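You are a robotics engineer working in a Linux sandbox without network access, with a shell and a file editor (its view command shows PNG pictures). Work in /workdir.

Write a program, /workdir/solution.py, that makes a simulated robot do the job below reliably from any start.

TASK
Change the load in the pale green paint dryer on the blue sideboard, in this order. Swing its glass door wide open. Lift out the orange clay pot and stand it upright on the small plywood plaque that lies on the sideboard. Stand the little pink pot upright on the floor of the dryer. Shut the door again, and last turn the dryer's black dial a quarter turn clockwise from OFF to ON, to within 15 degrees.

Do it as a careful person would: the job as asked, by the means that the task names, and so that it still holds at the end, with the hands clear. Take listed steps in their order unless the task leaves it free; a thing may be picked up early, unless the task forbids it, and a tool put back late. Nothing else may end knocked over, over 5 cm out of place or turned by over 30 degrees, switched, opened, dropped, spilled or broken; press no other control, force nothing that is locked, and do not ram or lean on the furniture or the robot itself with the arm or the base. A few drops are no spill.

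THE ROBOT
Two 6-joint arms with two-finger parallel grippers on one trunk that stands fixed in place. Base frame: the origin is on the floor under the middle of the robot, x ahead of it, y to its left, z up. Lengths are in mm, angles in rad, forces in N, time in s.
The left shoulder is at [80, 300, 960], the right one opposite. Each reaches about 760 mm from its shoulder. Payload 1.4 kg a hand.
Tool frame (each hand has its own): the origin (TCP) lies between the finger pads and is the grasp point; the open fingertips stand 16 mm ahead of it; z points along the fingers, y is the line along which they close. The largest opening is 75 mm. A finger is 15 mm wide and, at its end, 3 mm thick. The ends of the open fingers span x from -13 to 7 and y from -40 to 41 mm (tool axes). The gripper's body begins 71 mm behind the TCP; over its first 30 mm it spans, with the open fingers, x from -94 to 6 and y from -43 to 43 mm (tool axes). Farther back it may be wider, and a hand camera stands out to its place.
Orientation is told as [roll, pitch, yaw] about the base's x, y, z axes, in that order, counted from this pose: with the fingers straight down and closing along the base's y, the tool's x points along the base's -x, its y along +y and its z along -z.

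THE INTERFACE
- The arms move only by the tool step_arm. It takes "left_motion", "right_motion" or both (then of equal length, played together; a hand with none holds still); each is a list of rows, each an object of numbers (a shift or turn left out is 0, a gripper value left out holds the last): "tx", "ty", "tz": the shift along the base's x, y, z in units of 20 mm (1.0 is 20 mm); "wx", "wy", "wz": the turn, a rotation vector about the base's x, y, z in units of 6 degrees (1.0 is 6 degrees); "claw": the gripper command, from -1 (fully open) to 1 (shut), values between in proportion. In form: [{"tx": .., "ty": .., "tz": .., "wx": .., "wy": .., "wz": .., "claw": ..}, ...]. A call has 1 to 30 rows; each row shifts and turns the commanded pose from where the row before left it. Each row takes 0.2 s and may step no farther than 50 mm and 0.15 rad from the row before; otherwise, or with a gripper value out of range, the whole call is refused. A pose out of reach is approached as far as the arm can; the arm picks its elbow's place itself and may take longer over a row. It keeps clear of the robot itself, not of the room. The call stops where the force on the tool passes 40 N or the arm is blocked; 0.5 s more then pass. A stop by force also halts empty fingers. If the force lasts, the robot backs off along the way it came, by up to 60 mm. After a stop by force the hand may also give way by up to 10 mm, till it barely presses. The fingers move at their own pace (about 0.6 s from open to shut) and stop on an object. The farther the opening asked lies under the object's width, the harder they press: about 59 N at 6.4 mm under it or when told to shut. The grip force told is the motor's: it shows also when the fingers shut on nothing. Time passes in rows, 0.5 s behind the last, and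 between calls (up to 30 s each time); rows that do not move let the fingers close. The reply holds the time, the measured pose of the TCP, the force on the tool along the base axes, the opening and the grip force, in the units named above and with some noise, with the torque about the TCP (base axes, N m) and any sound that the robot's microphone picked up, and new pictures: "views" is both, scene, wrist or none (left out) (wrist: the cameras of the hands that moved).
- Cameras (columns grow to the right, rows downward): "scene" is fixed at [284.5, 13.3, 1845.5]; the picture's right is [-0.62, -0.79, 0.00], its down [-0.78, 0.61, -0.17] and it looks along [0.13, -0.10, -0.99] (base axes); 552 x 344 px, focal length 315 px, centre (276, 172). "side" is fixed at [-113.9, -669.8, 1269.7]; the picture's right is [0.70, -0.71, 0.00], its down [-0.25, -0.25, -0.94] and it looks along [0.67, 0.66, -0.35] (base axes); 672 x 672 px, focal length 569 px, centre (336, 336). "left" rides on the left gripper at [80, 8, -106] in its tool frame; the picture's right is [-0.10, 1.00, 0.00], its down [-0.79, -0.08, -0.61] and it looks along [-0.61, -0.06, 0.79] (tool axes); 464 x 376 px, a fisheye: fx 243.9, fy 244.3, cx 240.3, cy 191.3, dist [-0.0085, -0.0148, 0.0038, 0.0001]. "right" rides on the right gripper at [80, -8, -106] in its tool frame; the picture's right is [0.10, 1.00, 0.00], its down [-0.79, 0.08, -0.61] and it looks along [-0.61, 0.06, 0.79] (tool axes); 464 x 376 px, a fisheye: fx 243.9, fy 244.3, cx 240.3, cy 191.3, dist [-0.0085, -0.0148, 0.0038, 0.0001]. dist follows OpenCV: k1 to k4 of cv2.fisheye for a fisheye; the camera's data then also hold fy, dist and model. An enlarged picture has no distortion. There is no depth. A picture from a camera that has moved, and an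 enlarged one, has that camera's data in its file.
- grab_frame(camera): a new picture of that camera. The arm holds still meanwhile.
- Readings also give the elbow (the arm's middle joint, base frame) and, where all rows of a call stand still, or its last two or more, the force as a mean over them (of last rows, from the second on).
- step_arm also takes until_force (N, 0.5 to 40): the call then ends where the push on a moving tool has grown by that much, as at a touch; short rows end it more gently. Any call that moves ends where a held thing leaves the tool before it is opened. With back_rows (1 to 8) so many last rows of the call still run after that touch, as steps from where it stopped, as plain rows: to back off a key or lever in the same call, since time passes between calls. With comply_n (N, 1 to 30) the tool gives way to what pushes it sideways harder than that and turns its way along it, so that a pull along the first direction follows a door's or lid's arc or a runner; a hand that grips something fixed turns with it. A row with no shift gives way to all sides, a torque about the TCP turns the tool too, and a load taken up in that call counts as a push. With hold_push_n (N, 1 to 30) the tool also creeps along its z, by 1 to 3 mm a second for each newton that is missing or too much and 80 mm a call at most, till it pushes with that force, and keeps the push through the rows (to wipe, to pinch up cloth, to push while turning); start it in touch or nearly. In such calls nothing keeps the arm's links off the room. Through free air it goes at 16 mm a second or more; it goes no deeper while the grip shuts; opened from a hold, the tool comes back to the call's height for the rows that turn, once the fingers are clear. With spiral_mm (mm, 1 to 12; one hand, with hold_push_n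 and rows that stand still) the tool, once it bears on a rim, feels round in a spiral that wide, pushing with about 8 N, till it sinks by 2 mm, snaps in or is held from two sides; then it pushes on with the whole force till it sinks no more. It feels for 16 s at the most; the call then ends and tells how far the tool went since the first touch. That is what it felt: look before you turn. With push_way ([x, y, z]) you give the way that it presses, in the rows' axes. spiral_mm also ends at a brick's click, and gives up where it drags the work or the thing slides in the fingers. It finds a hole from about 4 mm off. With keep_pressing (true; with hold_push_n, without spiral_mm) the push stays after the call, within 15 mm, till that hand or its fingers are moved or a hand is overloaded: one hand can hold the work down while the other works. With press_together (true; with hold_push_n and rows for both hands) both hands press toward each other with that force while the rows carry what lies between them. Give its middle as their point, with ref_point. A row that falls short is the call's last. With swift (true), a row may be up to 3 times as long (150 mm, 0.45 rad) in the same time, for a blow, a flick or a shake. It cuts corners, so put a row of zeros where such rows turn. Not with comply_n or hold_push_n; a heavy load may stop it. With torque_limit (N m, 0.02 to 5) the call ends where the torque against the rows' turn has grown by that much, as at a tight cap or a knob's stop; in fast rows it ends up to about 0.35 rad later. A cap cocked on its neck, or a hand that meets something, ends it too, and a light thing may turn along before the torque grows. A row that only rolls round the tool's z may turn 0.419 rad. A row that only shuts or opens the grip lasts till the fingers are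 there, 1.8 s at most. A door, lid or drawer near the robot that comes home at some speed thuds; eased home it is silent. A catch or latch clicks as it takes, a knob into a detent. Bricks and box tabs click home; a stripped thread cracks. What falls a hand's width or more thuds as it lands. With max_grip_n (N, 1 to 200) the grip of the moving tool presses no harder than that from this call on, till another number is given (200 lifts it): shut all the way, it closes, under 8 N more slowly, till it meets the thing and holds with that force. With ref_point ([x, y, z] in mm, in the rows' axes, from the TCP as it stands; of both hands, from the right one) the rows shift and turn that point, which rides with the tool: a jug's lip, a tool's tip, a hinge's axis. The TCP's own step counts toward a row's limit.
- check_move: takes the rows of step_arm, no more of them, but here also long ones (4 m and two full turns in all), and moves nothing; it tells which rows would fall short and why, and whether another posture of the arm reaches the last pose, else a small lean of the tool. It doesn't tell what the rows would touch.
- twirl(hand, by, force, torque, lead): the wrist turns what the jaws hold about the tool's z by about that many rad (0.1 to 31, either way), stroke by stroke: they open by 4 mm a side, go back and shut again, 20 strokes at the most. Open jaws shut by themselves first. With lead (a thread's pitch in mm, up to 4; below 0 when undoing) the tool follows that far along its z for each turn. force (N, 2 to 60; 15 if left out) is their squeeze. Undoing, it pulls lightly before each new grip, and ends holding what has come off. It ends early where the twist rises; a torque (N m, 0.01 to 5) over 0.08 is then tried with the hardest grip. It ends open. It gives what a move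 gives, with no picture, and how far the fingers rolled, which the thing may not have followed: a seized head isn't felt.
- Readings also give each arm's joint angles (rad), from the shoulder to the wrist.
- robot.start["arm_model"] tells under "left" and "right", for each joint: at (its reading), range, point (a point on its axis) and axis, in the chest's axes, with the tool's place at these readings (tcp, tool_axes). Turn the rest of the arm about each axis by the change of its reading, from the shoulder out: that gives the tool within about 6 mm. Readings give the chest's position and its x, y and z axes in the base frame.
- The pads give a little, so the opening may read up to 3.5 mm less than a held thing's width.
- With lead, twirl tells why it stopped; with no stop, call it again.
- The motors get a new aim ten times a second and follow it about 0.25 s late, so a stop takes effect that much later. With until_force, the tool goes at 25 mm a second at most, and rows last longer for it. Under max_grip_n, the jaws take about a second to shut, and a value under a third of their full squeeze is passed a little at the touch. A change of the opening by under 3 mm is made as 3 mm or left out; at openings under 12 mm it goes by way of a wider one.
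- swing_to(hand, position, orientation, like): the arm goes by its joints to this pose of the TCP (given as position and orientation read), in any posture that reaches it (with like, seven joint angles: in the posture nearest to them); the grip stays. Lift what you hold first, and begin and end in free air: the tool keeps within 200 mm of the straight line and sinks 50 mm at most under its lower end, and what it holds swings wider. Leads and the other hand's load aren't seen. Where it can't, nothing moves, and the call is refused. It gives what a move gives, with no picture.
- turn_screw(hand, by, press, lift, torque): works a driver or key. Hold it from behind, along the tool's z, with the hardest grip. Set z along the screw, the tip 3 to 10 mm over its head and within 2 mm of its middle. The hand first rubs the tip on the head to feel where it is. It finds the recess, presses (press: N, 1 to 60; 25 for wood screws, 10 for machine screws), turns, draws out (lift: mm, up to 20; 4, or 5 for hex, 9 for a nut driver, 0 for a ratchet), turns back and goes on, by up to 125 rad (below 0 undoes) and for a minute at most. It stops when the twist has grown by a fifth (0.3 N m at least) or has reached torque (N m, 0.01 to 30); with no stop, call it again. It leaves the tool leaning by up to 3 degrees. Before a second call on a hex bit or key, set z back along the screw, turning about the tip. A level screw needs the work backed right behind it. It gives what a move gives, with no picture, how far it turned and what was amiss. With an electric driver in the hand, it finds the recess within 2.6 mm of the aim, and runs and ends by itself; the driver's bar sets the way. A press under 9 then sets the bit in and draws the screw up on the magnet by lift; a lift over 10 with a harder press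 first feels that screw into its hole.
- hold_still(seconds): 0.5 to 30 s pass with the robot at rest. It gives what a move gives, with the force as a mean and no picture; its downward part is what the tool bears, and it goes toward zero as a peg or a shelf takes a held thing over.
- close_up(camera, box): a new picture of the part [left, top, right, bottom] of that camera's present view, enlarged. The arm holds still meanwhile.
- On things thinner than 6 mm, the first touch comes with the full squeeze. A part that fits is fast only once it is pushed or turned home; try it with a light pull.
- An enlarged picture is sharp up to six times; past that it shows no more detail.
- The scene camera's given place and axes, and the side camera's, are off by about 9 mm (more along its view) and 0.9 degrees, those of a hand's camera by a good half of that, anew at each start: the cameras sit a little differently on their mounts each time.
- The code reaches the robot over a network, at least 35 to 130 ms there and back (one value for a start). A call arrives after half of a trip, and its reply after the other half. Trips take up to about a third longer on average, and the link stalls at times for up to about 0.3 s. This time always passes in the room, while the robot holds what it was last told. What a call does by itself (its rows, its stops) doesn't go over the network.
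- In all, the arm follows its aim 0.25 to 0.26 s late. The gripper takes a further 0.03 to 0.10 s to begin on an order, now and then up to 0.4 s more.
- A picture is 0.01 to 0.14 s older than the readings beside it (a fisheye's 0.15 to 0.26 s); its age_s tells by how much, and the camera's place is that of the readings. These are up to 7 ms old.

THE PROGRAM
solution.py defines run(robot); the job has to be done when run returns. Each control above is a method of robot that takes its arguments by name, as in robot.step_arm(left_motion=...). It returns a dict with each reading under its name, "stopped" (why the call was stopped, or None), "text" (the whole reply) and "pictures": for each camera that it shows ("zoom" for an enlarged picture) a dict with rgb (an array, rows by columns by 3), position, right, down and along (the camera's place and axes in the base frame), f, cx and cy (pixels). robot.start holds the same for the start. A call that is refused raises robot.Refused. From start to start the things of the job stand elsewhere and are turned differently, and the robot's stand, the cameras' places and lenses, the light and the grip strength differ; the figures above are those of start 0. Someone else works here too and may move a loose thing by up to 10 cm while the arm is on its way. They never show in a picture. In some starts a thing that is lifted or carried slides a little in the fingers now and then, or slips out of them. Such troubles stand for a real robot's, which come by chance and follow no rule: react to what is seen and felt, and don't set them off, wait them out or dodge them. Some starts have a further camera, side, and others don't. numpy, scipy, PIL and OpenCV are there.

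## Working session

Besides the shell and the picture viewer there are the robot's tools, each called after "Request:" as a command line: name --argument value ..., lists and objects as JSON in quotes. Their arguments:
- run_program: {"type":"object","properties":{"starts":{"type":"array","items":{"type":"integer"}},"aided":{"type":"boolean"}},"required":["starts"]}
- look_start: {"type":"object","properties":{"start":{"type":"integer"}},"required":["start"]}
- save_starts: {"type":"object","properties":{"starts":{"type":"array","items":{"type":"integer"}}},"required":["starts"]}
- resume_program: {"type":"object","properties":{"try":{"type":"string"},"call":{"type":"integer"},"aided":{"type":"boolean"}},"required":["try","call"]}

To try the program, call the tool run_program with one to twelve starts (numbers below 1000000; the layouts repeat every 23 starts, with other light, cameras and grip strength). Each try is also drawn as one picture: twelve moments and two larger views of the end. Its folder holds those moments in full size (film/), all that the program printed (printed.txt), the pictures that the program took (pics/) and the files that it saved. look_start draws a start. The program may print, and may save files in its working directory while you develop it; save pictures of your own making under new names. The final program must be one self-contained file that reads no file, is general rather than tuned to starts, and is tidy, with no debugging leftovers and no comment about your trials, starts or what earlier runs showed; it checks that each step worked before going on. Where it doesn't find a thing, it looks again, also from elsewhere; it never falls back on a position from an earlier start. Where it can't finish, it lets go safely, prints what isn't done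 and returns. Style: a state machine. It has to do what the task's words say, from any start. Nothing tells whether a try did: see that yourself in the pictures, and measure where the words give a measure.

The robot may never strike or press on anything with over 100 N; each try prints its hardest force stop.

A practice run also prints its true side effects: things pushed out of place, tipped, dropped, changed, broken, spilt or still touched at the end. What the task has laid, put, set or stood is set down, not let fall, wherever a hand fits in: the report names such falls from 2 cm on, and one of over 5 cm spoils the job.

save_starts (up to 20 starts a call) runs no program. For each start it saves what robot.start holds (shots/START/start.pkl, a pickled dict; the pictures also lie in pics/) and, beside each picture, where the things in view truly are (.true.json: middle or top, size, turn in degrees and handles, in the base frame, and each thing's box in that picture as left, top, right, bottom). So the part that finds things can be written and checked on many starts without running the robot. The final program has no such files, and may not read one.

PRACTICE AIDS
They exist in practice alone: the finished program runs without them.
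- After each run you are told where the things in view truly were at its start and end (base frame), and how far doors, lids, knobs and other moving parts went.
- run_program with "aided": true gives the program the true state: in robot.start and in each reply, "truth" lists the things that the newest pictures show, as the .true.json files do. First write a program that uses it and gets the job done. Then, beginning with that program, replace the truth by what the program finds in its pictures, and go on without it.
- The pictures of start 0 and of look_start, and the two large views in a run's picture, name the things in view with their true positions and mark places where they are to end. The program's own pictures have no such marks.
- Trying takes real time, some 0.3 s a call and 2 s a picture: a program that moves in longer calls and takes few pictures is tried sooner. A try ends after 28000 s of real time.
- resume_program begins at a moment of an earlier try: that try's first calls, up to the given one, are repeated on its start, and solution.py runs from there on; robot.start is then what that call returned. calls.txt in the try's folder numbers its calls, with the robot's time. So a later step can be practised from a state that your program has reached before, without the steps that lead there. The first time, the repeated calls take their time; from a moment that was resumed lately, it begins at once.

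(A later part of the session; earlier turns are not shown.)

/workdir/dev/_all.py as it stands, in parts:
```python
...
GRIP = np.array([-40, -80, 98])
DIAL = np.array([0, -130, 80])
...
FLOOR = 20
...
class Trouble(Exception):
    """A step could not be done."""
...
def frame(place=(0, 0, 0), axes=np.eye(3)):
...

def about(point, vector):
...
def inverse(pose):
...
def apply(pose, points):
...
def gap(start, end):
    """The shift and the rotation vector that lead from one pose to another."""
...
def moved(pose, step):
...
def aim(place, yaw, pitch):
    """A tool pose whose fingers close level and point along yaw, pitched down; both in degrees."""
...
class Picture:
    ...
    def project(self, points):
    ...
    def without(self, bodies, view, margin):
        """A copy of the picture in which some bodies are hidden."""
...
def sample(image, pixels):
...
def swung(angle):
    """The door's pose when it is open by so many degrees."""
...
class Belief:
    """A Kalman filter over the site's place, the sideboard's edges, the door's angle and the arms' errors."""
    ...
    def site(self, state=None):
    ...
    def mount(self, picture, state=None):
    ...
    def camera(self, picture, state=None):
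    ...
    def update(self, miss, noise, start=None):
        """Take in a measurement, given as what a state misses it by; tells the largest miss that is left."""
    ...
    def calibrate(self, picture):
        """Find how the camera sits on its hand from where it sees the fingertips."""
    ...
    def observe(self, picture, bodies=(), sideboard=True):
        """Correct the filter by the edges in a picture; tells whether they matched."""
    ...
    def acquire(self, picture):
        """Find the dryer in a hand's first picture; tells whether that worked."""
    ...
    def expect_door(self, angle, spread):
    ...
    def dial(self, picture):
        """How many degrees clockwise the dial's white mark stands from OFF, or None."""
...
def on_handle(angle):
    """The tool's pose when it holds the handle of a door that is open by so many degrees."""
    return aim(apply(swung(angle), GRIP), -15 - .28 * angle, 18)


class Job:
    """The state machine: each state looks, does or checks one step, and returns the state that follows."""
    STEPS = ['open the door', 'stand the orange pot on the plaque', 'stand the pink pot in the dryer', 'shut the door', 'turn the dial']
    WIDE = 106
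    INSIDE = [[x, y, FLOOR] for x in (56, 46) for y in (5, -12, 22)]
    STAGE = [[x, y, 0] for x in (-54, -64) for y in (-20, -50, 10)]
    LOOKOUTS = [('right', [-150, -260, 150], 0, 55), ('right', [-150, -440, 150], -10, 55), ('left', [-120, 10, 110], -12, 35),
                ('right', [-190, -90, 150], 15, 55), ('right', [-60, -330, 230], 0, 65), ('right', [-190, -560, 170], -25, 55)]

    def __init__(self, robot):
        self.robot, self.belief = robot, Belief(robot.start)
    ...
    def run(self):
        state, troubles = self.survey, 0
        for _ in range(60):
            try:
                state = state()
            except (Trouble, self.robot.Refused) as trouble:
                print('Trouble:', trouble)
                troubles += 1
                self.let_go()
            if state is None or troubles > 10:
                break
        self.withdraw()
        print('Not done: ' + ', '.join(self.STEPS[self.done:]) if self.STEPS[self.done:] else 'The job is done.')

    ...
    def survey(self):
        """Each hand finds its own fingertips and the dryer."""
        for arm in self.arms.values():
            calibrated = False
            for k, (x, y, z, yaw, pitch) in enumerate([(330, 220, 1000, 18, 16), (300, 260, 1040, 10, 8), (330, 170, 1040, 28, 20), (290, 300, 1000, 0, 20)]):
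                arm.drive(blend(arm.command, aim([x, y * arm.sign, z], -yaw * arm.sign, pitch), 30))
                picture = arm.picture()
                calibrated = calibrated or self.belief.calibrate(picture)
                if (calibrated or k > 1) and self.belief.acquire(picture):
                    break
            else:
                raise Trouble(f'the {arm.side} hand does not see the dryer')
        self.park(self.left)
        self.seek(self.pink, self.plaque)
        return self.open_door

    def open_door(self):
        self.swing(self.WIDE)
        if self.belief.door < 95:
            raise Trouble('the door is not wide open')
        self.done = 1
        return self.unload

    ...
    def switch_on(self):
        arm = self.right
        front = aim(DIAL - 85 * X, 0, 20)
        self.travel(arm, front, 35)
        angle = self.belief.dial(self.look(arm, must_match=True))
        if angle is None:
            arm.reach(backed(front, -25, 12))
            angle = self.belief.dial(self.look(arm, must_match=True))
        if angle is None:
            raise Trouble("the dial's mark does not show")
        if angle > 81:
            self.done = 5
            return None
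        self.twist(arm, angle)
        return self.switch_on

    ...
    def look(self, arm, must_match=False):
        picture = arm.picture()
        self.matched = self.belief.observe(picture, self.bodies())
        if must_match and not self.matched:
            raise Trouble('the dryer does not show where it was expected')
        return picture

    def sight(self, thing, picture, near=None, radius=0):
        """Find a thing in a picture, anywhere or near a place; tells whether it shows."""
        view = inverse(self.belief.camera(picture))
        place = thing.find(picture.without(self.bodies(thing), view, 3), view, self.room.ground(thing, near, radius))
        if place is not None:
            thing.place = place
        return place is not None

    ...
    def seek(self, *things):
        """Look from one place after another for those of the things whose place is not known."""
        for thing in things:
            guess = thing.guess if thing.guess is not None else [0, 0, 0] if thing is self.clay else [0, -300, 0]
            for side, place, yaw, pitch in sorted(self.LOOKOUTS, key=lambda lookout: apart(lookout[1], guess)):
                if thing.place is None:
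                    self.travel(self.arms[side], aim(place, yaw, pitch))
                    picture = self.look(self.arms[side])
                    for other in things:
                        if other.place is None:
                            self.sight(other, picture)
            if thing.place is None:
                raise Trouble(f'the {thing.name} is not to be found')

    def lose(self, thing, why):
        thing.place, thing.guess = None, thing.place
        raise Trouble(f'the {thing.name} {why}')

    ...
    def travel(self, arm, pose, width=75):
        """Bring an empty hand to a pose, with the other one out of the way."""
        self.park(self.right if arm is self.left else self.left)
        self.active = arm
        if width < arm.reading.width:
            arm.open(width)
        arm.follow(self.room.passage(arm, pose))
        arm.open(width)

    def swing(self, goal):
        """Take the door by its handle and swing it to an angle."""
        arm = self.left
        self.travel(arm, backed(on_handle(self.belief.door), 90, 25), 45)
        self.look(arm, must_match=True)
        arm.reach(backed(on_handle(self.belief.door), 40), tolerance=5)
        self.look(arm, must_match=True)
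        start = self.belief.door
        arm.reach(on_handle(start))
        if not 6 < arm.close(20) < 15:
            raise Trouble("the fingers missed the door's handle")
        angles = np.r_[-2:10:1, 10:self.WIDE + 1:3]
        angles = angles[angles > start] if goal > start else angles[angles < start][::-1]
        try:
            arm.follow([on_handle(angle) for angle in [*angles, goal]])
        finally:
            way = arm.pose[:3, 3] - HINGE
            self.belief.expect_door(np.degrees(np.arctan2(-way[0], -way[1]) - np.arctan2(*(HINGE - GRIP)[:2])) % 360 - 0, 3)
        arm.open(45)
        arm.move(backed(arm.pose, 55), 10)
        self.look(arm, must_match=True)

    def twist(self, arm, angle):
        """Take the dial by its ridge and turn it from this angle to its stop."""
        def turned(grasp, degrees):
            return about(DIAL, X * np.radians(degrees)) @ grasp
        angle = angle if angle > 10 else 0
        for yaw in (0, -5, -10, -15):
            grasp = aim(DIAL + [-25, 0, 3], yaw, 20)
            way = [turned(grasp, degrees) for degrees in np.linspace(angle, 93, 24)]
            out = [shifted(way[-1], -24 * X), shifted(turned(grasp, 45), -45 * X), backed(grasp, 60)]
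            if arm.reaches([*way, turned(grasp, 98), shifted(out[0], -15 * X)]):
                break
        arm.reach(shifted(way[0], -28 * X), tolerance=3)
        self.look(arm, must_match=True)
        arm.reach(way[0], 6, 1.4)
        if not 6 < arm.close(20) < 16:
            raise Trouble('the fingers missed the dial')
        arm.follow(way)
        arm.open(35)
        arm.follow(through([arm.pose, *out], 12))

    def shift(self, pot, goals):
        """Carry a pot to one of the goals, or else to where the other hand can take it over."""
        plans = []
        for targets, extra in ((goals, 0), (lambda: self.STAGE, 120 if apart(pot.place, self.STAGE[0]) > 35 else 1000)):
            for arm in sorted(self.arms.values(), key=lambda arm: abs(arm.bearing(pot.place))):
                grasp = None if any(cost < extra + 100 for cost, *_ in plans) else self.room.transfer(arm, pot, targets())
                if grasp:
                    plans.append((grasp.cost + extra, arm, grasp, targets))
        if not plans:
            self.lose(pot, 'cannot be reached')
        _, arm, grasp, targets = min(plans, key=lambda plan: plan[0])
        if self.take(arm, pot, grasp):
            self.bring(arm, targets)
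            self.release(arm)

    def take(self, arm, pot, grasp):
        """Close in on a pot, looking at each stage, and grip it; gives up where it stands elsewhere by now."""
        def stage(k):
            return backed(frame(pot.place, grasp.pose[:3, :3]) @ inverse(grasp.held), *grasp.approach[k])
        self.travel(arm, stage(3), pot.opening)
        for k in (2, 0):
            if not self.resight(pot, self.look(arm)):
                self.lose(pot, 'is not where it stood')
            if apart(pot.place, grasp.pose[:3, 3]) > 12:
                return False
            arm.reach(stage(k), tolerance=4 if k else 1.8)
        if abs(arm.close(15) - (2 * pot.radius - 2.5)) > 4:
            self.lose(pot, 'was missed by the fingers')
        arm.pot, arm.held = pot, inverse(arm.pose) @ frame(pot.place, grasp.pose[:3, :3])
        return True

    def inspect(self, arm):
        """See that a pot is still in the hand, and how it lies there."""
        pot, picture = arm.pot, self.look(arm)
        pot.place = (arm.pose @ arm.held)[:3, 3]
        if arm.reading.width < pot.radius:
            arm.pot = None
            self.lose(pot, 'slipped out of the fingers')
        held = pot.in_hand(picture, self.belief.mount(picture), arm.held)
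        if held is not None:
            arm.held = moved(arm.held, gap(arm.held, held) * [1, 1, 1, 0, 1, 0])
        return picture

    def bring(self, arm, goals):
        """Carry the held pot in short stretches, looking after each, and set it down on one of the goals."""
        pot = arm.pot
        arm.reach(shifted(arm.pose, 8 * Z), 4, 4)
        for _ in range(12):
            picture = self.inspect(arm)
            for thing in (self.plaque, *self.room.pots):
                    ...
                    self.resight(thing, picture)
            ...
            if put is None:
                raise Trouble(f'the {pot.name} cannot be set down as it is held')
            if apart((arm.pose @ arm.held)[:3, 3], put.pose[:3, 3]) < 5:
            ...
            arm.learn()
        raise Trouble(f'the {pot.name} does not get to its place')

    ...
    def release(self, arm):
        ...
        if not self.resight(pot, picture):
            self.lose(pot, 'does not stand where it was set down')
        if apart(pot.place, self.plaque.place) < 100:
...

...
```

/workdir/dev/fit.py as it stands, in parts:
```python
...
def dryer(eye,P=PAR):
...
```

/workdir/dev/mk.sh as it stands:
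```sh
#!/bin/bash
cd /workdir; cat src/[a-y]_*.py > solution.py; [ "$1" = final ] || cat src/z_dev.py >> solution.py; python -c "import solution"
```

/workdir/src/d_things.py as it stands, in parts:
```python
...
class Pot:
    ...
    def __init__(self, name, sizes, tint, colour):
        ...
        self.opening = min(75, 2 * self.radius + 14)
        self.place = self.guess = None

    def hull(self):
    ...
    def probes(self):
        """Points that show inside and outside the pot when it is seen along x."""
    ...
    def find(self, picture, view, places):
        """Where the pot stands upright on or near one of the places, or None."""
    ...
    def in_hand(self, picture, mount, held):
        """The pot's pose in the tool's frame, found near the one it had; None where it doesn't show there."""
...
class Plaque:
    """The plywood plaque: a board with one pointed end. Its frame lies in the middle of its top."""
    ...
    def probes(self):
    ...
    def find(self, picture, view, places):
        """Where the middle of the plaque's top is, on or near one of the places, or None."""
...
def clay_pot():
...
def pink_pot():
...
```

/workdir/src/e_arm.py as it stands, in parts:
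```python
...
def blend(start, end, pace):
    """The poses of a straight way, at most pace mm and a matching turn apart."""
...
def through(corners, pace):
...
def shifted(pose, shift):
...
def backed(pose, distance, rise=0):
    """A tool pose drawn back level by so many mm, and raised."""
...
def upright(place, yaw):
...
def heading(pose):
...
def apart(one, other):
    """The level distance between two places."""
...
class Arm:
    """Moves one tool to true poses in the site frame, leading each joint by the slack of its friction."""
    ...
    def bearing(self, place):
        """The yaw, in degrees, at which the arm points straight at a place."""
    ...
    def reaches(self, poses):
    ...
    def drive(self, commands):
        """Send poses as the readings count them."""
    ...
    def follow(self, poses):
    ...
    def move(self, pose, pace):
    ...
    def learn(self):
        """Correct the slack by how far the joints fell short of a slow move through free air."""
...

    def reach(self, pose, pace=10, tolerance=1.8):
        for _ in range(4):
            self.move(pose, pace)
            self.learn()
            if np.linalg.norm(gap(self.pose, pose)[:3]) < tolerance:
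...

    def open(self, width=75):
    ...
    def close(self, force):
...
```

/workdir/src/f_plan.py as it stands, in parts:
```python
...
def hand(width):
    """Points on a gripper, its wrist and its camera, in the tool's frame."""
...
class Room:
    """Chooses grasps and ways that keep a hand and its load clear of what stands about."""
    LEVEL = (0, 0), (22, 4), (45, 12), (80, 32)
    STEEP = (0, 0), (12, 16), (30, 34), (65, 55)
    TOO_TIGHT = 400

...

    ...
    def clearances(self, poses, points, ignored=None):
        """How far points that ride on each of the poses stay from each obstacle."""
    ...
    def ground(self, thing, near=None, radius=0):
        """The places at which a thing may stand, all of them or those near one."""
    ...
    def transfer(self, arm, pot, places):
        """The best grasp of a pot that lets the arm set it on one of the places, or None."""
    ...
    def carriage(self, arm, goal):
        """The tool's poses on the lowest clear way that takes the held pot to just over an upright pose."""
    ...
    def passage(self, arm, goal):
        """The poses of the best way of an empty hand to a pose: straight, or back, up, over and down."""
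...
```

```bash
cd /workdir; head -20 runs/010_start0/notes.txt; head -14 runs/010_start5/notes.txt; head -150 runs/010_start11/notes.txt | cut -c1-170
```

```text
[0 0s] == survey
[5 11s] TROUBLE there is no clear way for the right hand
[5 11s] == let_go
[6 14s] == survey
[11 21s] TROUBLE there is no clear way for the right hand
[11 21s] == let_go
[12 23s] == survey
[17 30s] TROUBLE there is no clear way for the right hand
[17 30s] == let_go
[18 32s] == survey
[23 40s] TROUBLE there is no clear way for the right hand
[23 40s] == let_go
[24 42s] == survey
[29 49s] TROUBLE there is no clear way for the right hand
[29 49s] == let_go
[30 51s] == survey
[35 58s] TROUBLE there is no clear way for the right hand
[35 58s] == let_go
[36 60s] == survey
[41 67s] TROUBLE there is no clear way for the right hand
[0 0s] == survey
[5 11s] TROUBLE there is no clear way for the right hand
[5 11s] == let_go
[6 14s] == survey
[11 21s] TROUBLE there is no clear way for the right hand
[11 21s] == let_go
[12 23s] == survey
[17 30s] TROUBLE there is no clear way for the right hand
[17 30s] == let_go
[18 32s] == survey
[23 39s] TROUBLE there is no clear way for the right hand
[23 39s] == let_go
[24 41s] == survey
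[29 48s] TROUBLE there is no clear way for the right hand
[0 0s] == survey
[7 15s] look right True 166 193 [ -59.  -324.6  234.2] w 75.0 F [-7.8 -1.5 -5.2] door -0.0 0.0
[7 15s]    sight pink pot 0 [  25.4 -216.8    0.3] true [  25. -217.    0.] err [0.4 0.2 0.3]
[7 15s]    sight plaque 0 [ -58.3 -332.     6.4] true [ -60.1 -332.2    6. ] err [1.8 0.2 0.4]
[7 15s] == open_door
[11 25s] look left True 257 284 [-129.2  -56.7  118.1] w 45.1 F [-2.5  2.6  0.3] door -0.0 0.0
[12 28s]       miss [ 1.5 -1.2  1.7]
[13 28s] look left True 209 222 [-81.5 -70.4  95.6] w 45.1 F [-3.3  1.6  2. ] door -0.0 0.0
[14 30s]       miss [-0.  -0.1 -0.9]
[15 34s] close 9.7
[20 49s] look left True 260 303 [-216.7  235.2   97.9] w 44.9 F [ 1.2 -2.7 -3.1] door 105.9 105.3
[20 49s] == unload
[24 59s] look left True 212 258 [-122.7   11.8  102.6] w 74.8 F [ 0.4 -0.1  2.2] door 105.9 105.3
[24 59s]    sight orange pot 0 [47.4  0.5 20.3] true [50.  0. 20.] err [-2.6  0.5  0.3]
[24 59s] take left orange pot [47.4  0.5 20.3] 129/y-1/p27/h28/r0/a4
[26 62s] look left True 143 180 [-35.9   1.3  76.6] w 74.8 F [-4.   1.4  1.3] door 105.9 105.3
[26 62s]    sight orange pot 20 [50.  -0.  19.9] true [50.  0. 20.] err [-0.  -0.  -0.1]
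[27 64s]       miss [-0.3 -0.2  0.9]
[28 65s] look left True 123 168 [ 5.8  1.8 58.1] w 74.8 F [-4.6  1.1  1. ] door 105.9 105.3
[28 65s]    sight orange pot 20 [51.2 -0.3 19.7] true [50.  0. 20.] err [ 1.2 -0.3 -0.3]
[29 67s]       miss [-0.7  1.  -0.5]
[30 69s] close 63.8
[31 71s]       miss [ 1.2 -0.8  6.9]
[32 72s]       miss [ 2.6 -1.1  6.3]
[33 73s]       miss [1.4 0.1 2.7]
[34 74s] look left True 63 86 [50.2 -0.6 51.4] w 63.8 F [ 1.7 -0.7 -3. ] door 105.9 105.3
[34 74s]    held [24.5  0.2 12.6] at [49.8 -0.2 23.9] lean [ 0.3 -0.3] true [49.  0. 23.] 1
[35 78s]       miss [ 0.7 -3.8  4.1]
[36 79s] look left True 94 141 [-75.  -18.2  38.5] w 63.8 F [-3.   2.7  0. ] door 105.9 105.3
[36 79s]    held [26.4  0.1 10.8] at [-77.8 -17.7  10.2] lean [ 3.  -0.4] true [-79. -19.   9.] 1
[37 83s]       miss [ 0.6 -0.2  1.6]
[38 84s] look left True 105 140 [ -69.9 -169.6   36.7] w 63.8 F [-2.9  3.2  1.7] door 105.9 105.3
[38 84s]    held [25.8  0.3 11.6] at [ -70.2 -169.     8.5] lean [-1.7  0.7] true [ -72. -169.    6.] 2
[38 84s]    sight pink pot 20 None true [  25. -217.    0.] err None
[38 84s]    sight pink pot 130 None true [  25. -217.    0.] err None
[39 87s]       miss [1.5 0.6 1.5]
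[40 88s] look left True 117 157 [ -64.3 -275.4   41.6] w 63.8 F [-0.3  1.5  0.2] door 105.9 105.3
[40 88s]    held [26.   0.3 10.9] at [ -65.8 -273.4   13.6] lean [ 1.9 -2.3] true [ -64. -275.   12.] 1
[40 88s]    sight plaque 20 None true [ -60.1 -332.2    6. ] err None
[40 88s]    sight plaque 130 None true [ -60.1 -332.2    6. ] err None
[40 88s]    sight pink pot 20 [  28.9 -217.2    1.9] true [  25. -217.    0.] err [ 3.9 -0.2  1.9]
[41 90s]       miss [ 0.4 -0.4 -0.4]
[42 91s] look left True 76 88 [ -59.5 -332.9   45.4] w 63.8 F [-5.8  7.8  0.1] door 105.9 105.3
[42 91s]    held [26.   0.3 10.9] at [ -60.  -331.8   17.3] lean [ 0.  -0.3] true [ -58. -333.   15.] 2
[42 91s]    sight plaque 20 None true [ -60.1 -332.2    6. ] err None
[42 91s]    sight plaque 130 None true [ -60.1 -332.2    6. ] err None
[42 91s]    sight pink pot 20 None true [  25. -217.    0.] err None
[42 91s]    sight pink pot 130 None true [  25. -217.    0.] err None
[43 93s]       miss [-0.2  0.6 -2.7]
[43 93s] release [ -59.7 -332.4    7.1] [1.3 0.2 1.6]
[46 98s] look left True 116 154 [-111.  -275.    72.1] w 74.6 F [ 3.8 -4.3 -1.1] door 105.9 105.3
[46 98s]    sight orange pot 20 [ -58.1 -334.     6.8] true [ -57. -334.    6.] err [-1.1 -0.   0.8]
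[46 98s]    sight plaque 20 None true [ -60.1 -332.2    6. ] err None
[46 98s]    sight plaque 130 [ -60.2 -333.7    7.3] true [ -60.1 -332.2    6. ] err [-0.1 -1.4  1.3]
[46 98s] == unload
[46 98s] == load
[46 98s] take right pink pot [  28.9 -217.2    1.9] 307/y24/p37/h32/r13/a16
[50 112s] look right True 182 216 [ -30.1 -247.    87.3] w 62.1 F [ 0.2 -0.6  1.4] door 105.9 105.3
[50 112s]    sight pink pot 20 [  26.3 -216.1   -0.4] true [  25. -217.    0.] err [ 1.3  0.9 -0.4]
[51 114s]       miss [-0.8 -0.8  0.8]
[52 115s] look right True 140 160 [  -0.8 -227.5   64.8] w 62.1 F [-4.3 -1.6 -0.3] door 105.9 105.3
[52 115s]    sight pink pot 20 [  26.7 -216.2   -0.5] true [  25. -217.    0.] err [ 1.7  0.8 -0.5]
[53 117s]       miss [ 0.4  0.4 -1.1]
[54 120s] close 45.7
[55 122s]       miss [ 1.8 -0.6  6.9]
[56 123s]       miss [-0.9  0.4  0.4]
[57 124s] look right True 103 128 [  29.  -214.4   41.1] w 45.7 F [ 2.4  1.5 -1.8] door 105.9 105.3
[57 124s]    held [28.4 -7.8 18.7] at [  26.5 -215.     6.4] lean [-1.6 -0.5] true [  25. -215.    7.] 0
[57 124s]    sight plaque 20 None true [ -60.1 -332.2    6. ] err None
[57 124s]    sight plaque 130 None true [ -60.1 -332.2    6. ] err None
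[57 124s]    sight orange pot 20 None true [ -57. -334.    6.] err None
[57 124s]    sight orange pot 130 None true [ -57. -334.    6.] err None
[58 127s]       miss [2.4 1.1 2.5]
[59 128s] look right True 163 208 [ -64.  -159.1   45.4] w 45.7 F [-3.9 -2.6  0.6] door 105.9 105.3
[59 128s]    held [29.3 -7.5 17.7] at [ -68.9 -160.2   10.8] lean [1.1 0.5] true [ -69. -161.   10.] 2
[60 132s]       miss [ 2.4 -1.3 -0.3]
[61 132s] look right True 133 161 [-64.9 -54.5  45.1] w 45.7 F [-2.4 -1.7  1.3] door 105.8 105.3
[61 132s]    held [29.  -8.1 17.3] at [-69.4 -56.3  10.7] lean [-0.4  0.4] true [-69. -56.   9.] 1
[62 134s]       miss [1.1 1.3 3.4]
[63 135s] look right True 111 150 [-50.6 -20.   41.9] w 45.7 F [-4.5 -4.4  0.1] door 105.8 105.3
[63 135s]    held [29.  -7.9 16.6] at [-56.2 -20.9   8. ] lean [-1.2 -0.1] true [-55. -22.   7.] 2
[64 137s]       miss [-1.1 -0.7 -3.2]
[64 137s] release [-54.9 -20.2   1.1] [-5.2 -4.1  1.1]
[67 143s] look right True 184 227 [-122.5  -39.8   72.9] w 61.7 F [ 3.5  3.8 -0.9] door 105.8 105.3
[67 143s]    sight pink pot 20 [-54.7 -19.4   0.2] true [-55. -20.   0.] err [0.3 0.6 0.2]
[67 143s] == load
[67 143s] take left pink pot [-54.7 -19.4   0.2] 220/y-25/p32/h25/r0/a4
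[71 158s] look left True 253 283 [-125.1   14.1   60.5] w 63.1 F [ 0.6 -0.2  2.7] door 105.8 105.3
[71 158s]    sight pink pot 20 [-55.1 -19.7   1. ] true [-55. -20.   0.] err [-0.1  0.3  1. ]
[72 160s]       miss [-3.4  0.6 -3.8]
[73 161s]       miss [ 2.6 -1.6  2.6]
[74 162s]       miss [-0.4  0.2  0. ]
[75 163s] look left True 207 235 [-95.8  -0.1  36.7] w 63.1 F [-1.6  1.5  0.9] door 105.8 105.3
[75 163s]    sight pink pot 20 [-55.  -19.9   0.9] true [-55. -20.   0.] err [-0.   0.1  0.9]
[76 165s]       miss [-1.4  2.  -3.1]
[77 166s]       miss [-1.7 -1.3 -1. ]
[78 167s]       miss [0.4 0.3 1.2]
[79 170s] close 44.7
[80 171s]       miss [ 0.7  0.5 -1.3]
[81 172s] look left True 167 190 [-59.1 -20.2  28.5] w 44.7 F [-0.7  0.3 -2.8] door 105.8 105.3
[81 172s]    held [14.4 -0.7 13.9] at [-55.9 -22.3   8.9] lean [ 0.  -0.1] true [-56. -22.   9.] 0
[82 175s]       miss [1.6 2.2 1.7]
[83 175s] look left True 103 135 [ -5.2 -12.3  51.3] w 44.5 F [-4.6  1.6  0.3] door 105.8 105.3
[83 175s]    held [14.7 -0.8 14.1] at [ -1.7 -13.9  31.3] lean [-0.6 -0.1] true [ -3. -13.  31.] 0
[84 178s]       miss [ 0.5  0.3 -0.9]
[85 179s] look left True 67 88 [51.7  6.  49.4] w 44.5 F [-5.4  2.7  0.5] door 105.8 105.3
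[85 179s]    held [15.3 -0.7 13.9] at [54.9  5.2 29. ] lean [1.4 0.2] true [55.  5. 28.] 1
[86 180s]       miss [ 0.   2.4 -1.9]
[86 180s] release [55.   2.7 19.9] [ 1.4 -0.6  1.7]
[89 186s] look left True 143 182 [-27.1   7.5  74.3] w 61.5 F [ 4.  -1.5 -1.3] door 105.8 105.3
[89 186s]    sight pink pot 20 [54.   5.6 20.6] true [55.  6. 20.] err [-1.  -0.4  0.6]
[89 186s] == load
[89 186s] == shut_door
[93 198s] look left True 286 327 [-242.7  262.2  123.5] w 46.6 F [-0.1  1.1  1.5] door 105.8 105.3
[94 200s]       miss [-0.3 -0.3  2.9]
[95 200s] look left True 250 281 [-209.1  223.2   95.5] w 46.6 F [-1.1  1.6  1.6] door 105.8 105.3
[96 202s]       miss [-2.7 -1.5 -2. ]
[97 203s]       miss [-0.9  0.2 -1.7]
[98 204s]       miss [1.8 1.7 3.2]
[99 205s]       miss [-0.4 -0.1 -0.9]
[100 209s] close 9.7
[102 220s] # ['heard: click']
[105 224s] look left True 105 202 [-87.8 -65.8 102.8] w 45.1 F [ 3.4 -2.6 -1.7] door 359.9 0.0
[105 224s] TROUBLE the door is not shut
[105 224s] == let_go
[107 229s] == shut_door
[108 232s] TROUBLE there is no clear way for the left hand
[108 232s] == let_go
[110 236s] == shut_door
[111 239s] TROUBLE there is no clear way for the left hand
[111 239s] == let_go
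[113 243s] == shut_door
[114 246s] TROUBLE there is no clear way for the left hand
[114 246s] == let_go
[116 249s] == shut_door
[117 252s] TROUBLE there is no clear way for the left hand
[117 252s] == let_go
[119 256s] == shut_door
[120 259s] TROUBLE there is no clear way for the left hand
[120 259s] == let_go
[122 263s] == shut_door
[123 266s] TROUBLE there is no clear way for the left hand
[123 266s] == let_go
[125 270s] == shut_door
[126 273s] TROUBLE there is no clear way for the left hand
[126 273s] == let_go
[127 274s] TROUBLE the left hand cannot reach [-474.   40.  215.]
[127 274s] == shut_door
[128 278s] TROUBLE there is no clear way for the left hand
[128 278s] == let_go
```

```bash
cd /workdir; python - <<'E'
def sub(f,a,b):
    s=open(f).read(); assert s.count(a)==1,(f,a,s.count(a)); open(f,'w').write(s.replace(a,b))
s=open('src/d_things.py').read().replace("self.place = self.guess = None","self.place, self.known = None, False"); open('src/d_things.py','w').write(s)
sub('src/f_plan.py',"LEVEL = (0, 0), (22, 4), (45, 12), (80, 32)","LEVEL = (0, 0), (22, 4), (45, 12), (62, 30), (78, 55)")
sub('src/f_plan.py',"STEEP = (0, 0), (12, 16), (30, 34), (65, 55)","STEEP = (0, 0), (12, 16), (30, 34), (48, 48), (68, 62)")
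E
cat > src/g_job.py <<'E'
# ---------------------------------------------------------------- the job

def on_handle(angle):
    """The tool's pose when it holds the handle of a door that is open by so many degrees."""
    return aim(apply(swung(angle), GRIP), -15 - .28 * angle, 18)


class Job:
    """The state machine: each state looks, does or checks one step, and returns the state that follows."""
    STEPS = ['open the door', 'stand the orange pot on the plaque', 'stand the pink pot in the dryer', 'shut the door', 'turn the dial']
    WIDE = 106
    INSIDE = [[x, y, FLOOR] for x in (56, 46) for y in (5, -12, 22)]
    STAGE = [[x, y, 0] for x in (-54, -64) for y in (-20, -50, 10)]
    SURVEY = [([330, 220, 1000], 18, 16), ([300, 260, 1040], 10, 8), ([330, 170, 1040], 28, 20), ([290, 300, 1000], 0, 20)]
    LOOKOUTS = [('right', [-130, -310, 190], 0, 50), ('right', [-150, -450, 150], -10, 50), ('left', [-120, 10, 110], -12, 33),
                ('right', [-160, -220, 130], 5, 50), ('right', [-200, -90, 150], 15, 50), ('left', [-210, 30, 270], -15, 60),
                ('right', [-190, -560, 170], -25, 50), ('right', [-50, -330, 150], 10, 40)]

    def __init__(self, robot):
        self.robot, self.belief = robot, Belief(robot.start)
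        self.arms = {side: Arm(robot, side, self.belief) for side in ('left', 'right')}
        self.left, self.right = self.arms.values()
        self.clay, self.pink, self.plaque = clay_pot(), pink_pot(), Plaque()
        self.room = Room(self.belief, [self.clay, self.pink], self.plaque)
        self.active, self.matched, self.done = None, False, 0

    def run(self):
        state, troubles = self.survey, 0
        for _ in range(60):
            try:
                state = state()
            except (Trouble, self.robot.Refused) as trouble:
                print('Trouble:', trouble)
                troubles += 1
                self.let_go()
            if state is None or troubles > 8:
                break
        self.withdraw()
        print('Not done: ' + ', '.join(self.STEPS[self.done:]) if self.STEPS[self.done:] else 'The job is done.')

    # ------------------------------------------------------------ states

    def survey(self):
        """Each hand finds its own fingertips and the dryer."""
        for arm in self.arms.values():
            calibrated = False
            for k, (place, yaw, pitch) in enumerate(self.SURVEY):
                arm.drive(blend(arm.command, aim(np.multiply(place, [1, arm.sign, 1]), -yaw * arm.sign, pitch), 30))
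                picture = arm.picture()
                calibrated = calibrated or self.belief.calibrate(picture)
                if (calibrated or k > 1) and self.belief.acquire(picture):
                    break
            else:
                raise Trouble(f'the {arm.side} hand does not see the dryer')
        return self.open_door

    def open_door(self):
        self.seek(self.pink, self.plaque)
        self.swing(self.WIDE)
        if self.belief.door < 95:
            raise Trouble('the door is not wide open')
        self.done = 1
        return self.unload

    def unload(self):
        self.seek(self.clay, self.plaque)
        if apart(self.clay.place, self.plaque.place) < 13:
            self.done = 2
            return self.load
        self.shift(self.clay, lambda: [self.plaque.place])
        return self.unload

    def load(self):
        self.seek(self.pink)
        if apart(self.pink.place, [65, 5, 0]) < 33:
            self.done = 3
            return self.shut_door
        self.shift(self.pink, lambda: self.INSIDE)
        return self.load

    def shut_door(self):
        self.swing(-2)
        if self.belief.door > 2.5:
            raise Trouble('the door is not shut')
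        self.done = 4
        return self.switch_on

    def switch_on(self):
        arm = self.right
        front = aim(DIAL - 85 * X, 0, 20)
        self.travel(arm, front, 35)
        angle = self.belief.dial(self.look(arm, must_match=True))
        if angle is None:
            arm.reach(backed(front, -25, 12))
            angle = self.belief.dial(self.look(arm, must_match=True))
        if angle is None:
            raise Trouble("the dial's mark does not show")
        if angle > 81:
            self.done = 5
            return None
        self.twist(arm, angle)
        return self.switch_on

    # ------------------------------------------------------------ looking

    def bodies(self, ignored=None):
        poses = {pot: frame(pot.place) for pot in self.room.pots if pot.known}
        poses.update({arm.pot: arm.pose @ arm.held for arm in self.arms.values() if arm.pot})
        return [apply(pose, pot.hull()) for pot, pose in poses.items() if pot is not ignored]

    def look(self, arm, must_match=False):
        picture = arm.picture()
        self.matched = self.belief.observe(picture, self.bodies())
        if must_match and not self.matched:
            raise Trouble('the dryer does not show where it was expected')
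        return picture

    def sight(self, thing, picture, near=None, radius=0):
        """Find a thing in a picture, anywhere or near a place; tells whether it shows."""
        view = inverse(self.belief.camera(picture))
        place = thing.find(picture.without(self.bodies(thing), view, 3), view, self.room.ground(thing, near, radius))
        if place is not None:
            thing.place, thing.known = place, True
        return place is not None

    def resight(self, thing, picture):
        """Find a thing again where it was or near there, if the picture covers that place."""
        pixels = picture.project(apply(inverse(self.belief.camera(picture)), thing.place + thing.probes()[0]))
        if sample(picture.free, pixels[None]).mean() < .5:
            return False
        return self.sight(thing, picture, thing.place, 20) or self.sight(thing, picture, thing.place, 130)

    def lookouts(self, thing):
        """The arms and poses from which to look for a thing, the most promising first."""
        spot = thing.place if thing.place is not None else np.array([0, 0 if thing is self.clay else -320, 0])
        found = [(self.arms[side], aim(*pose)) for side, *pose in sorted(self.LOOKOUTS, key=lambda lookout: abs(lookout[1][1] - spot[1]))]
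        if thing.place is not None and spot[2] < FLOOR - 3:
            found.insert(0, (self.active, backed(aim(spot, self.active.bearing(spot), 48), 100, 120)))
        return [(arm, pose) for arm, pose in found if arm.reaches([pose]) and self.room.clearances([pose], hand(75)).min() > 15]

    def seek(self, *things):
        """Look from one place after another for those of the things whose place is not known."""
        for thing in things:
            for arm, pose in [] if thing.known else self.lookouts(thing):
                self.travel(arm, pose)
                picture = self.look(arm)
                for other in things:
                    if not other.known:
                        self.sight(other, picture)
                if thing.known:
                    break
            if not thing.known:
                raise Trouble(f'the {thing.name} is not to be found')

    def lose(self, thing, why):
        thing.known = False
        raise Trouble(f'the {thing.name} {why}')

    # ------------------------------------------------------------ moving

    def park(self, arm):
        if not arm.parked:
            arm.follow(self.room.passage(arm, inverse(self.belief.site()) @ aim([320, 300 * arm.sign, 1080], 0, 35)))
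            arm.parked = True

    def travel(self, arm, pose, width=75):
        """Bring an empty hand to a pose, with the other one out of the way."""
        self.park(self.right if arm is self.left else self.left)
        self.active = arm
        if np.linalg.norm(gap(arm.pose, pose)[:3]) > 8:
            arm.follow(self.room.passage(arm, pose))
        arm.open(width)

    def swing(self, goal):
        """Take the door by its handle and swing it to an angle."""
        arm = self.left
        self.travel(arm, backed(on_handle(self.belief.door), 90, 25), 45)
        self.look(arm, must_match=True)
        arm.reach(backed(on_handle(self.belief.door), 40), tolerance=5)
        self.look(arm, must_match=True)
        start = self.belief.door
        arm.reach(on_handle(start), tolerance=2.5)
        if not 6 < arm.close(20) < 15:
            raise Trouble("the fingers missed the door's handle")
        angles = np.r_[-2:10:1, 10:self.WIDE + 1:3]
        angles = angles[angles > start] if goal > start else angles[angles < start][::-1]
        try:
            arm.follow([on_handle(angle) for angle in [*angles, goal]])
        finally:
            self.belief.expect_door(min(range(111), key=lambda angle: apart(apply(swung(angle), GRIP), arm.pose[:3, 3])), 3)
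        arm.open(45)
        arm.move(backed(arm.pose, 55), 10)
        self.look(arm, must_match=True)

    def twist(self, arm, angle):
        """Take the dial by its ridge and turn it from this angle to its stop."""
        def turned(grasp, degrees):
            return about(DIAL, X * np.radians(degrees)) @ grasp
        angle = angle if angle > 10 else 0
        for yaw in (0, -5, -10, -15):
            grasp = aim(DIAL + [-25, 0, 3], yaw, 20)
            way = [turned(grasp, degrees) for degrees in np.linspace(angle, 93, 24)]
            out = [shifted(way[-1], -24 * X), shifted(turned(grasp, 45), -45 * X), aim(DIAL - 85 * X, 0, 20)]
            if arm.reaches([*way, turned(grasp, 98), shifted(out[0], -15 * X)]):
                break
        arm.reach(shifted(way[0], -28 * X), tolerance=3)
        self.look(arm, must_match=True)
        arm.reach(way[0], 6, 1.5)
        if not 6 < arm.close(20) < 16:
            raise Trouble('the fingers missed the dial')
        arm.follow(way)
        arm.open(35)
        arm.follow(through([arm.pose, *out], 12))

    def shift(self, pot, goals):
        """Carry a pot to one of the goals, or else to where the other hand can take it over."""
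        plans = []
        for targets, extra in ((goals, 0), (lambda: self.STAGE, 120 if apart(pot.place, self.STAGE[0]) > 35 else 1000)):
            for arm in sorted(self.arms.values(), key=lambda arm: abs(arm.bearing(pot.place))):
                grasp = None if any(cost < extra + 150 for cost, *_ in plans) else self.room.transfer(arm, pot, targets())
                if grasp:
                    plans.append((grasp.cost + extra, arm, grasp, targets))
        if not plans:
            self.lose(pot, 'cannot be reached')
        _, arm, grasp, targets = min(plans, key=lambda plan: plan[0])
        if self.take(arm, pot, grasp):
            self.bring(arm, targets)
            self.release(arm)

    def take(self, arm, pot, grasp):
        """Close in on a pot, looking at each stage, and grip it; gives up where it stands elsewhere by now."""
        def stage(k):
            return backed(frame(pot.place, grasp.pose[:3, :3]) @ inverse(grasp.held), *grasp.approach[k])
        self.travel(arm, stage(4), pot.opening)
        for k, tolerance in ((2, 4), (0, 2)):
            if not self.resight(pot, self.look(arm)):
                self.lose(pot, 'is not where it stood')
            if apart(pot.place, grasp.pose[:3, 3]) > 12:
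                return False
            arm.reach(stage(k), tolerance=tolerance, by=[stage(k + 1)])
        if abs(arm.close(15) - (2 * pot.radius - 2.5)) > 4:
            self.lose(pot, 'was missed by the fingers')
        arm.pot, arm.held = pot, inverse(arm.pose) @ frame(pot.place, grasp.pose[:3, :3])
        return True

    def inspect(self, arm):
        """See that a pot is still in the hand, and how it lies there."""
        pot, picture = arm.pot, self.look(arm)
        pot.place = (arm.pose @ arm.held)[:3, 3]
        if arm.reading.width < pot.radius:
            arm.pot = None
            self.lose(pot, 'slipped out of the fingers')
        held = pot.in_hand(picture, self.belief.mount(picture), arm.held)
        if held is not None:
            arm.held = moved(arm.held, gap(arm.held, held) * [1, 1, 1, 0, 1, 0])
        return picture

    def bring(self, arm, goals):
        """Carry the held pot in short stretches, looking after each, and set it down on one of the goals."""
        pot, sure = arm.pot, False
        arm.reach(shifted(arm.pose, 8 * Z), 4, 4)
        for _ in range(14):
            picture = self.inspect(arm)
            for other in self.room.pots:
                if other is not pot and apart(other.place, pot.place) < 200:
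                    self.resight(other, picture)
            if apart(goals()[0], self.plaque.place) < 1 and apart(pot.place, self.plaque.place) < 200:
                seen = self.resight(self.plaque, picture)
                if not seen and not sure and apart(pot.place, self.plaque.place) < 75:
                    seen = self.peek(arm)
                sure = apart(pot.place, self.plaque.place) < 75 and (seen or sure)
            put = self.room.grasp(arm, pot, arm.held, goals(), Room.LEVEL)
            if put is None:
                raise Trouble(f'the {pot.name} cannot be set down as it is held')
            if np.abs(gap(arm.pose @ arm.held, put.pose)[:3] / [4, 4, 24]).max() < 1:
                return self.lower(arm, put.pose[2, 3])
            way = self.room.carriage(arm, put.pose)
            count = len(way) if len(way) < 9 else min(14, len(way) - 5)
            arm.follow(through([arm.pose, *way[:count]], 13))
            arm.learn()
        raise Trouble(f'the {pot.name} does not get to its place')

    def peek(self, arm):
        """Raise the hand with its load until its camera sees the plaque."""
        for _ in range(2):
            arm.move(shifted(arm.pose, 35 * Z), 10)
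            if self.resight(self.plaque, self.inspect(arm)):
                return True
        self.lose(self.plaque, 'is not where it lay')

    def lower(self, arm, ground):
        foot = arm.pose @ arm.held
        goal = upright([*foot[:2, 3], ground - 2], heading(foot)) @ inverse(arm.held)
        for _ in range(3):
            arm.move(goal, 4)
            arm.learn()
            if (arm.pose @ arm.held)[2, 3] < ground + 1.5:
                break

    def release(self, arm):
        pot, arm.pot = arm.pot, None
        pot.place = (arm.pose @ arm.held)[:3, 3]
        arm.open(pot.opening)
        arm.follow(through([backed(arm.pose, *step) for step in Room.LEVEL], 10))
        picture = self.look(arm)
        if not self.resight(pot, picture):
            self.lose(pot, 'does not stand where it was set down')
        if apart(pot.place, self.plaque.place) < 100:
            self.resight(self.plaque, picture)

    def let_go(self):
        """Set down what the working hand holds, and open it."""
        arm = self.active
        if arm is None:
            return
        try:
            if arm.pot:
                self.inspect(arm)
                self.lower(arm, self.room.ground(arm.pot, arm.pot.place, 60)[0, 2])
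        except (Trouble, self.robot.Refused):
            pass
        arm.open(arm.pot.opening if arm.pot else max(45, arm.reading.width))
        arm.pot = None

    def withdraw(self):
        for arm in self.arms.values():
            try:
                if self.active:
                    self.park(arm)
            except (Trouble, self.robot.Refused):
                pass


def run(robot):
    Job(robot).run()
E
python - <<'E'
def sub(f,a,b):
    s=open(f).read(); assert s.count(a)==1,(f,a,s.count(a)); open(f,'w').write(s.replace(a,b))
sub('src/e_arm.py','''    def reach(self, pose, pace=10, tolerance=1.8):
        for _ in range(4):
            self.move(pose, pace)
''','''    def reach(self, pose, pace=10, tolerance=1.8, by=()):
        for k in range(4):
            self.follow(through([self.pose, *(() if k else by), pose], pace))
''')
E
dev/mk.sh
```

```text
(no output)
```

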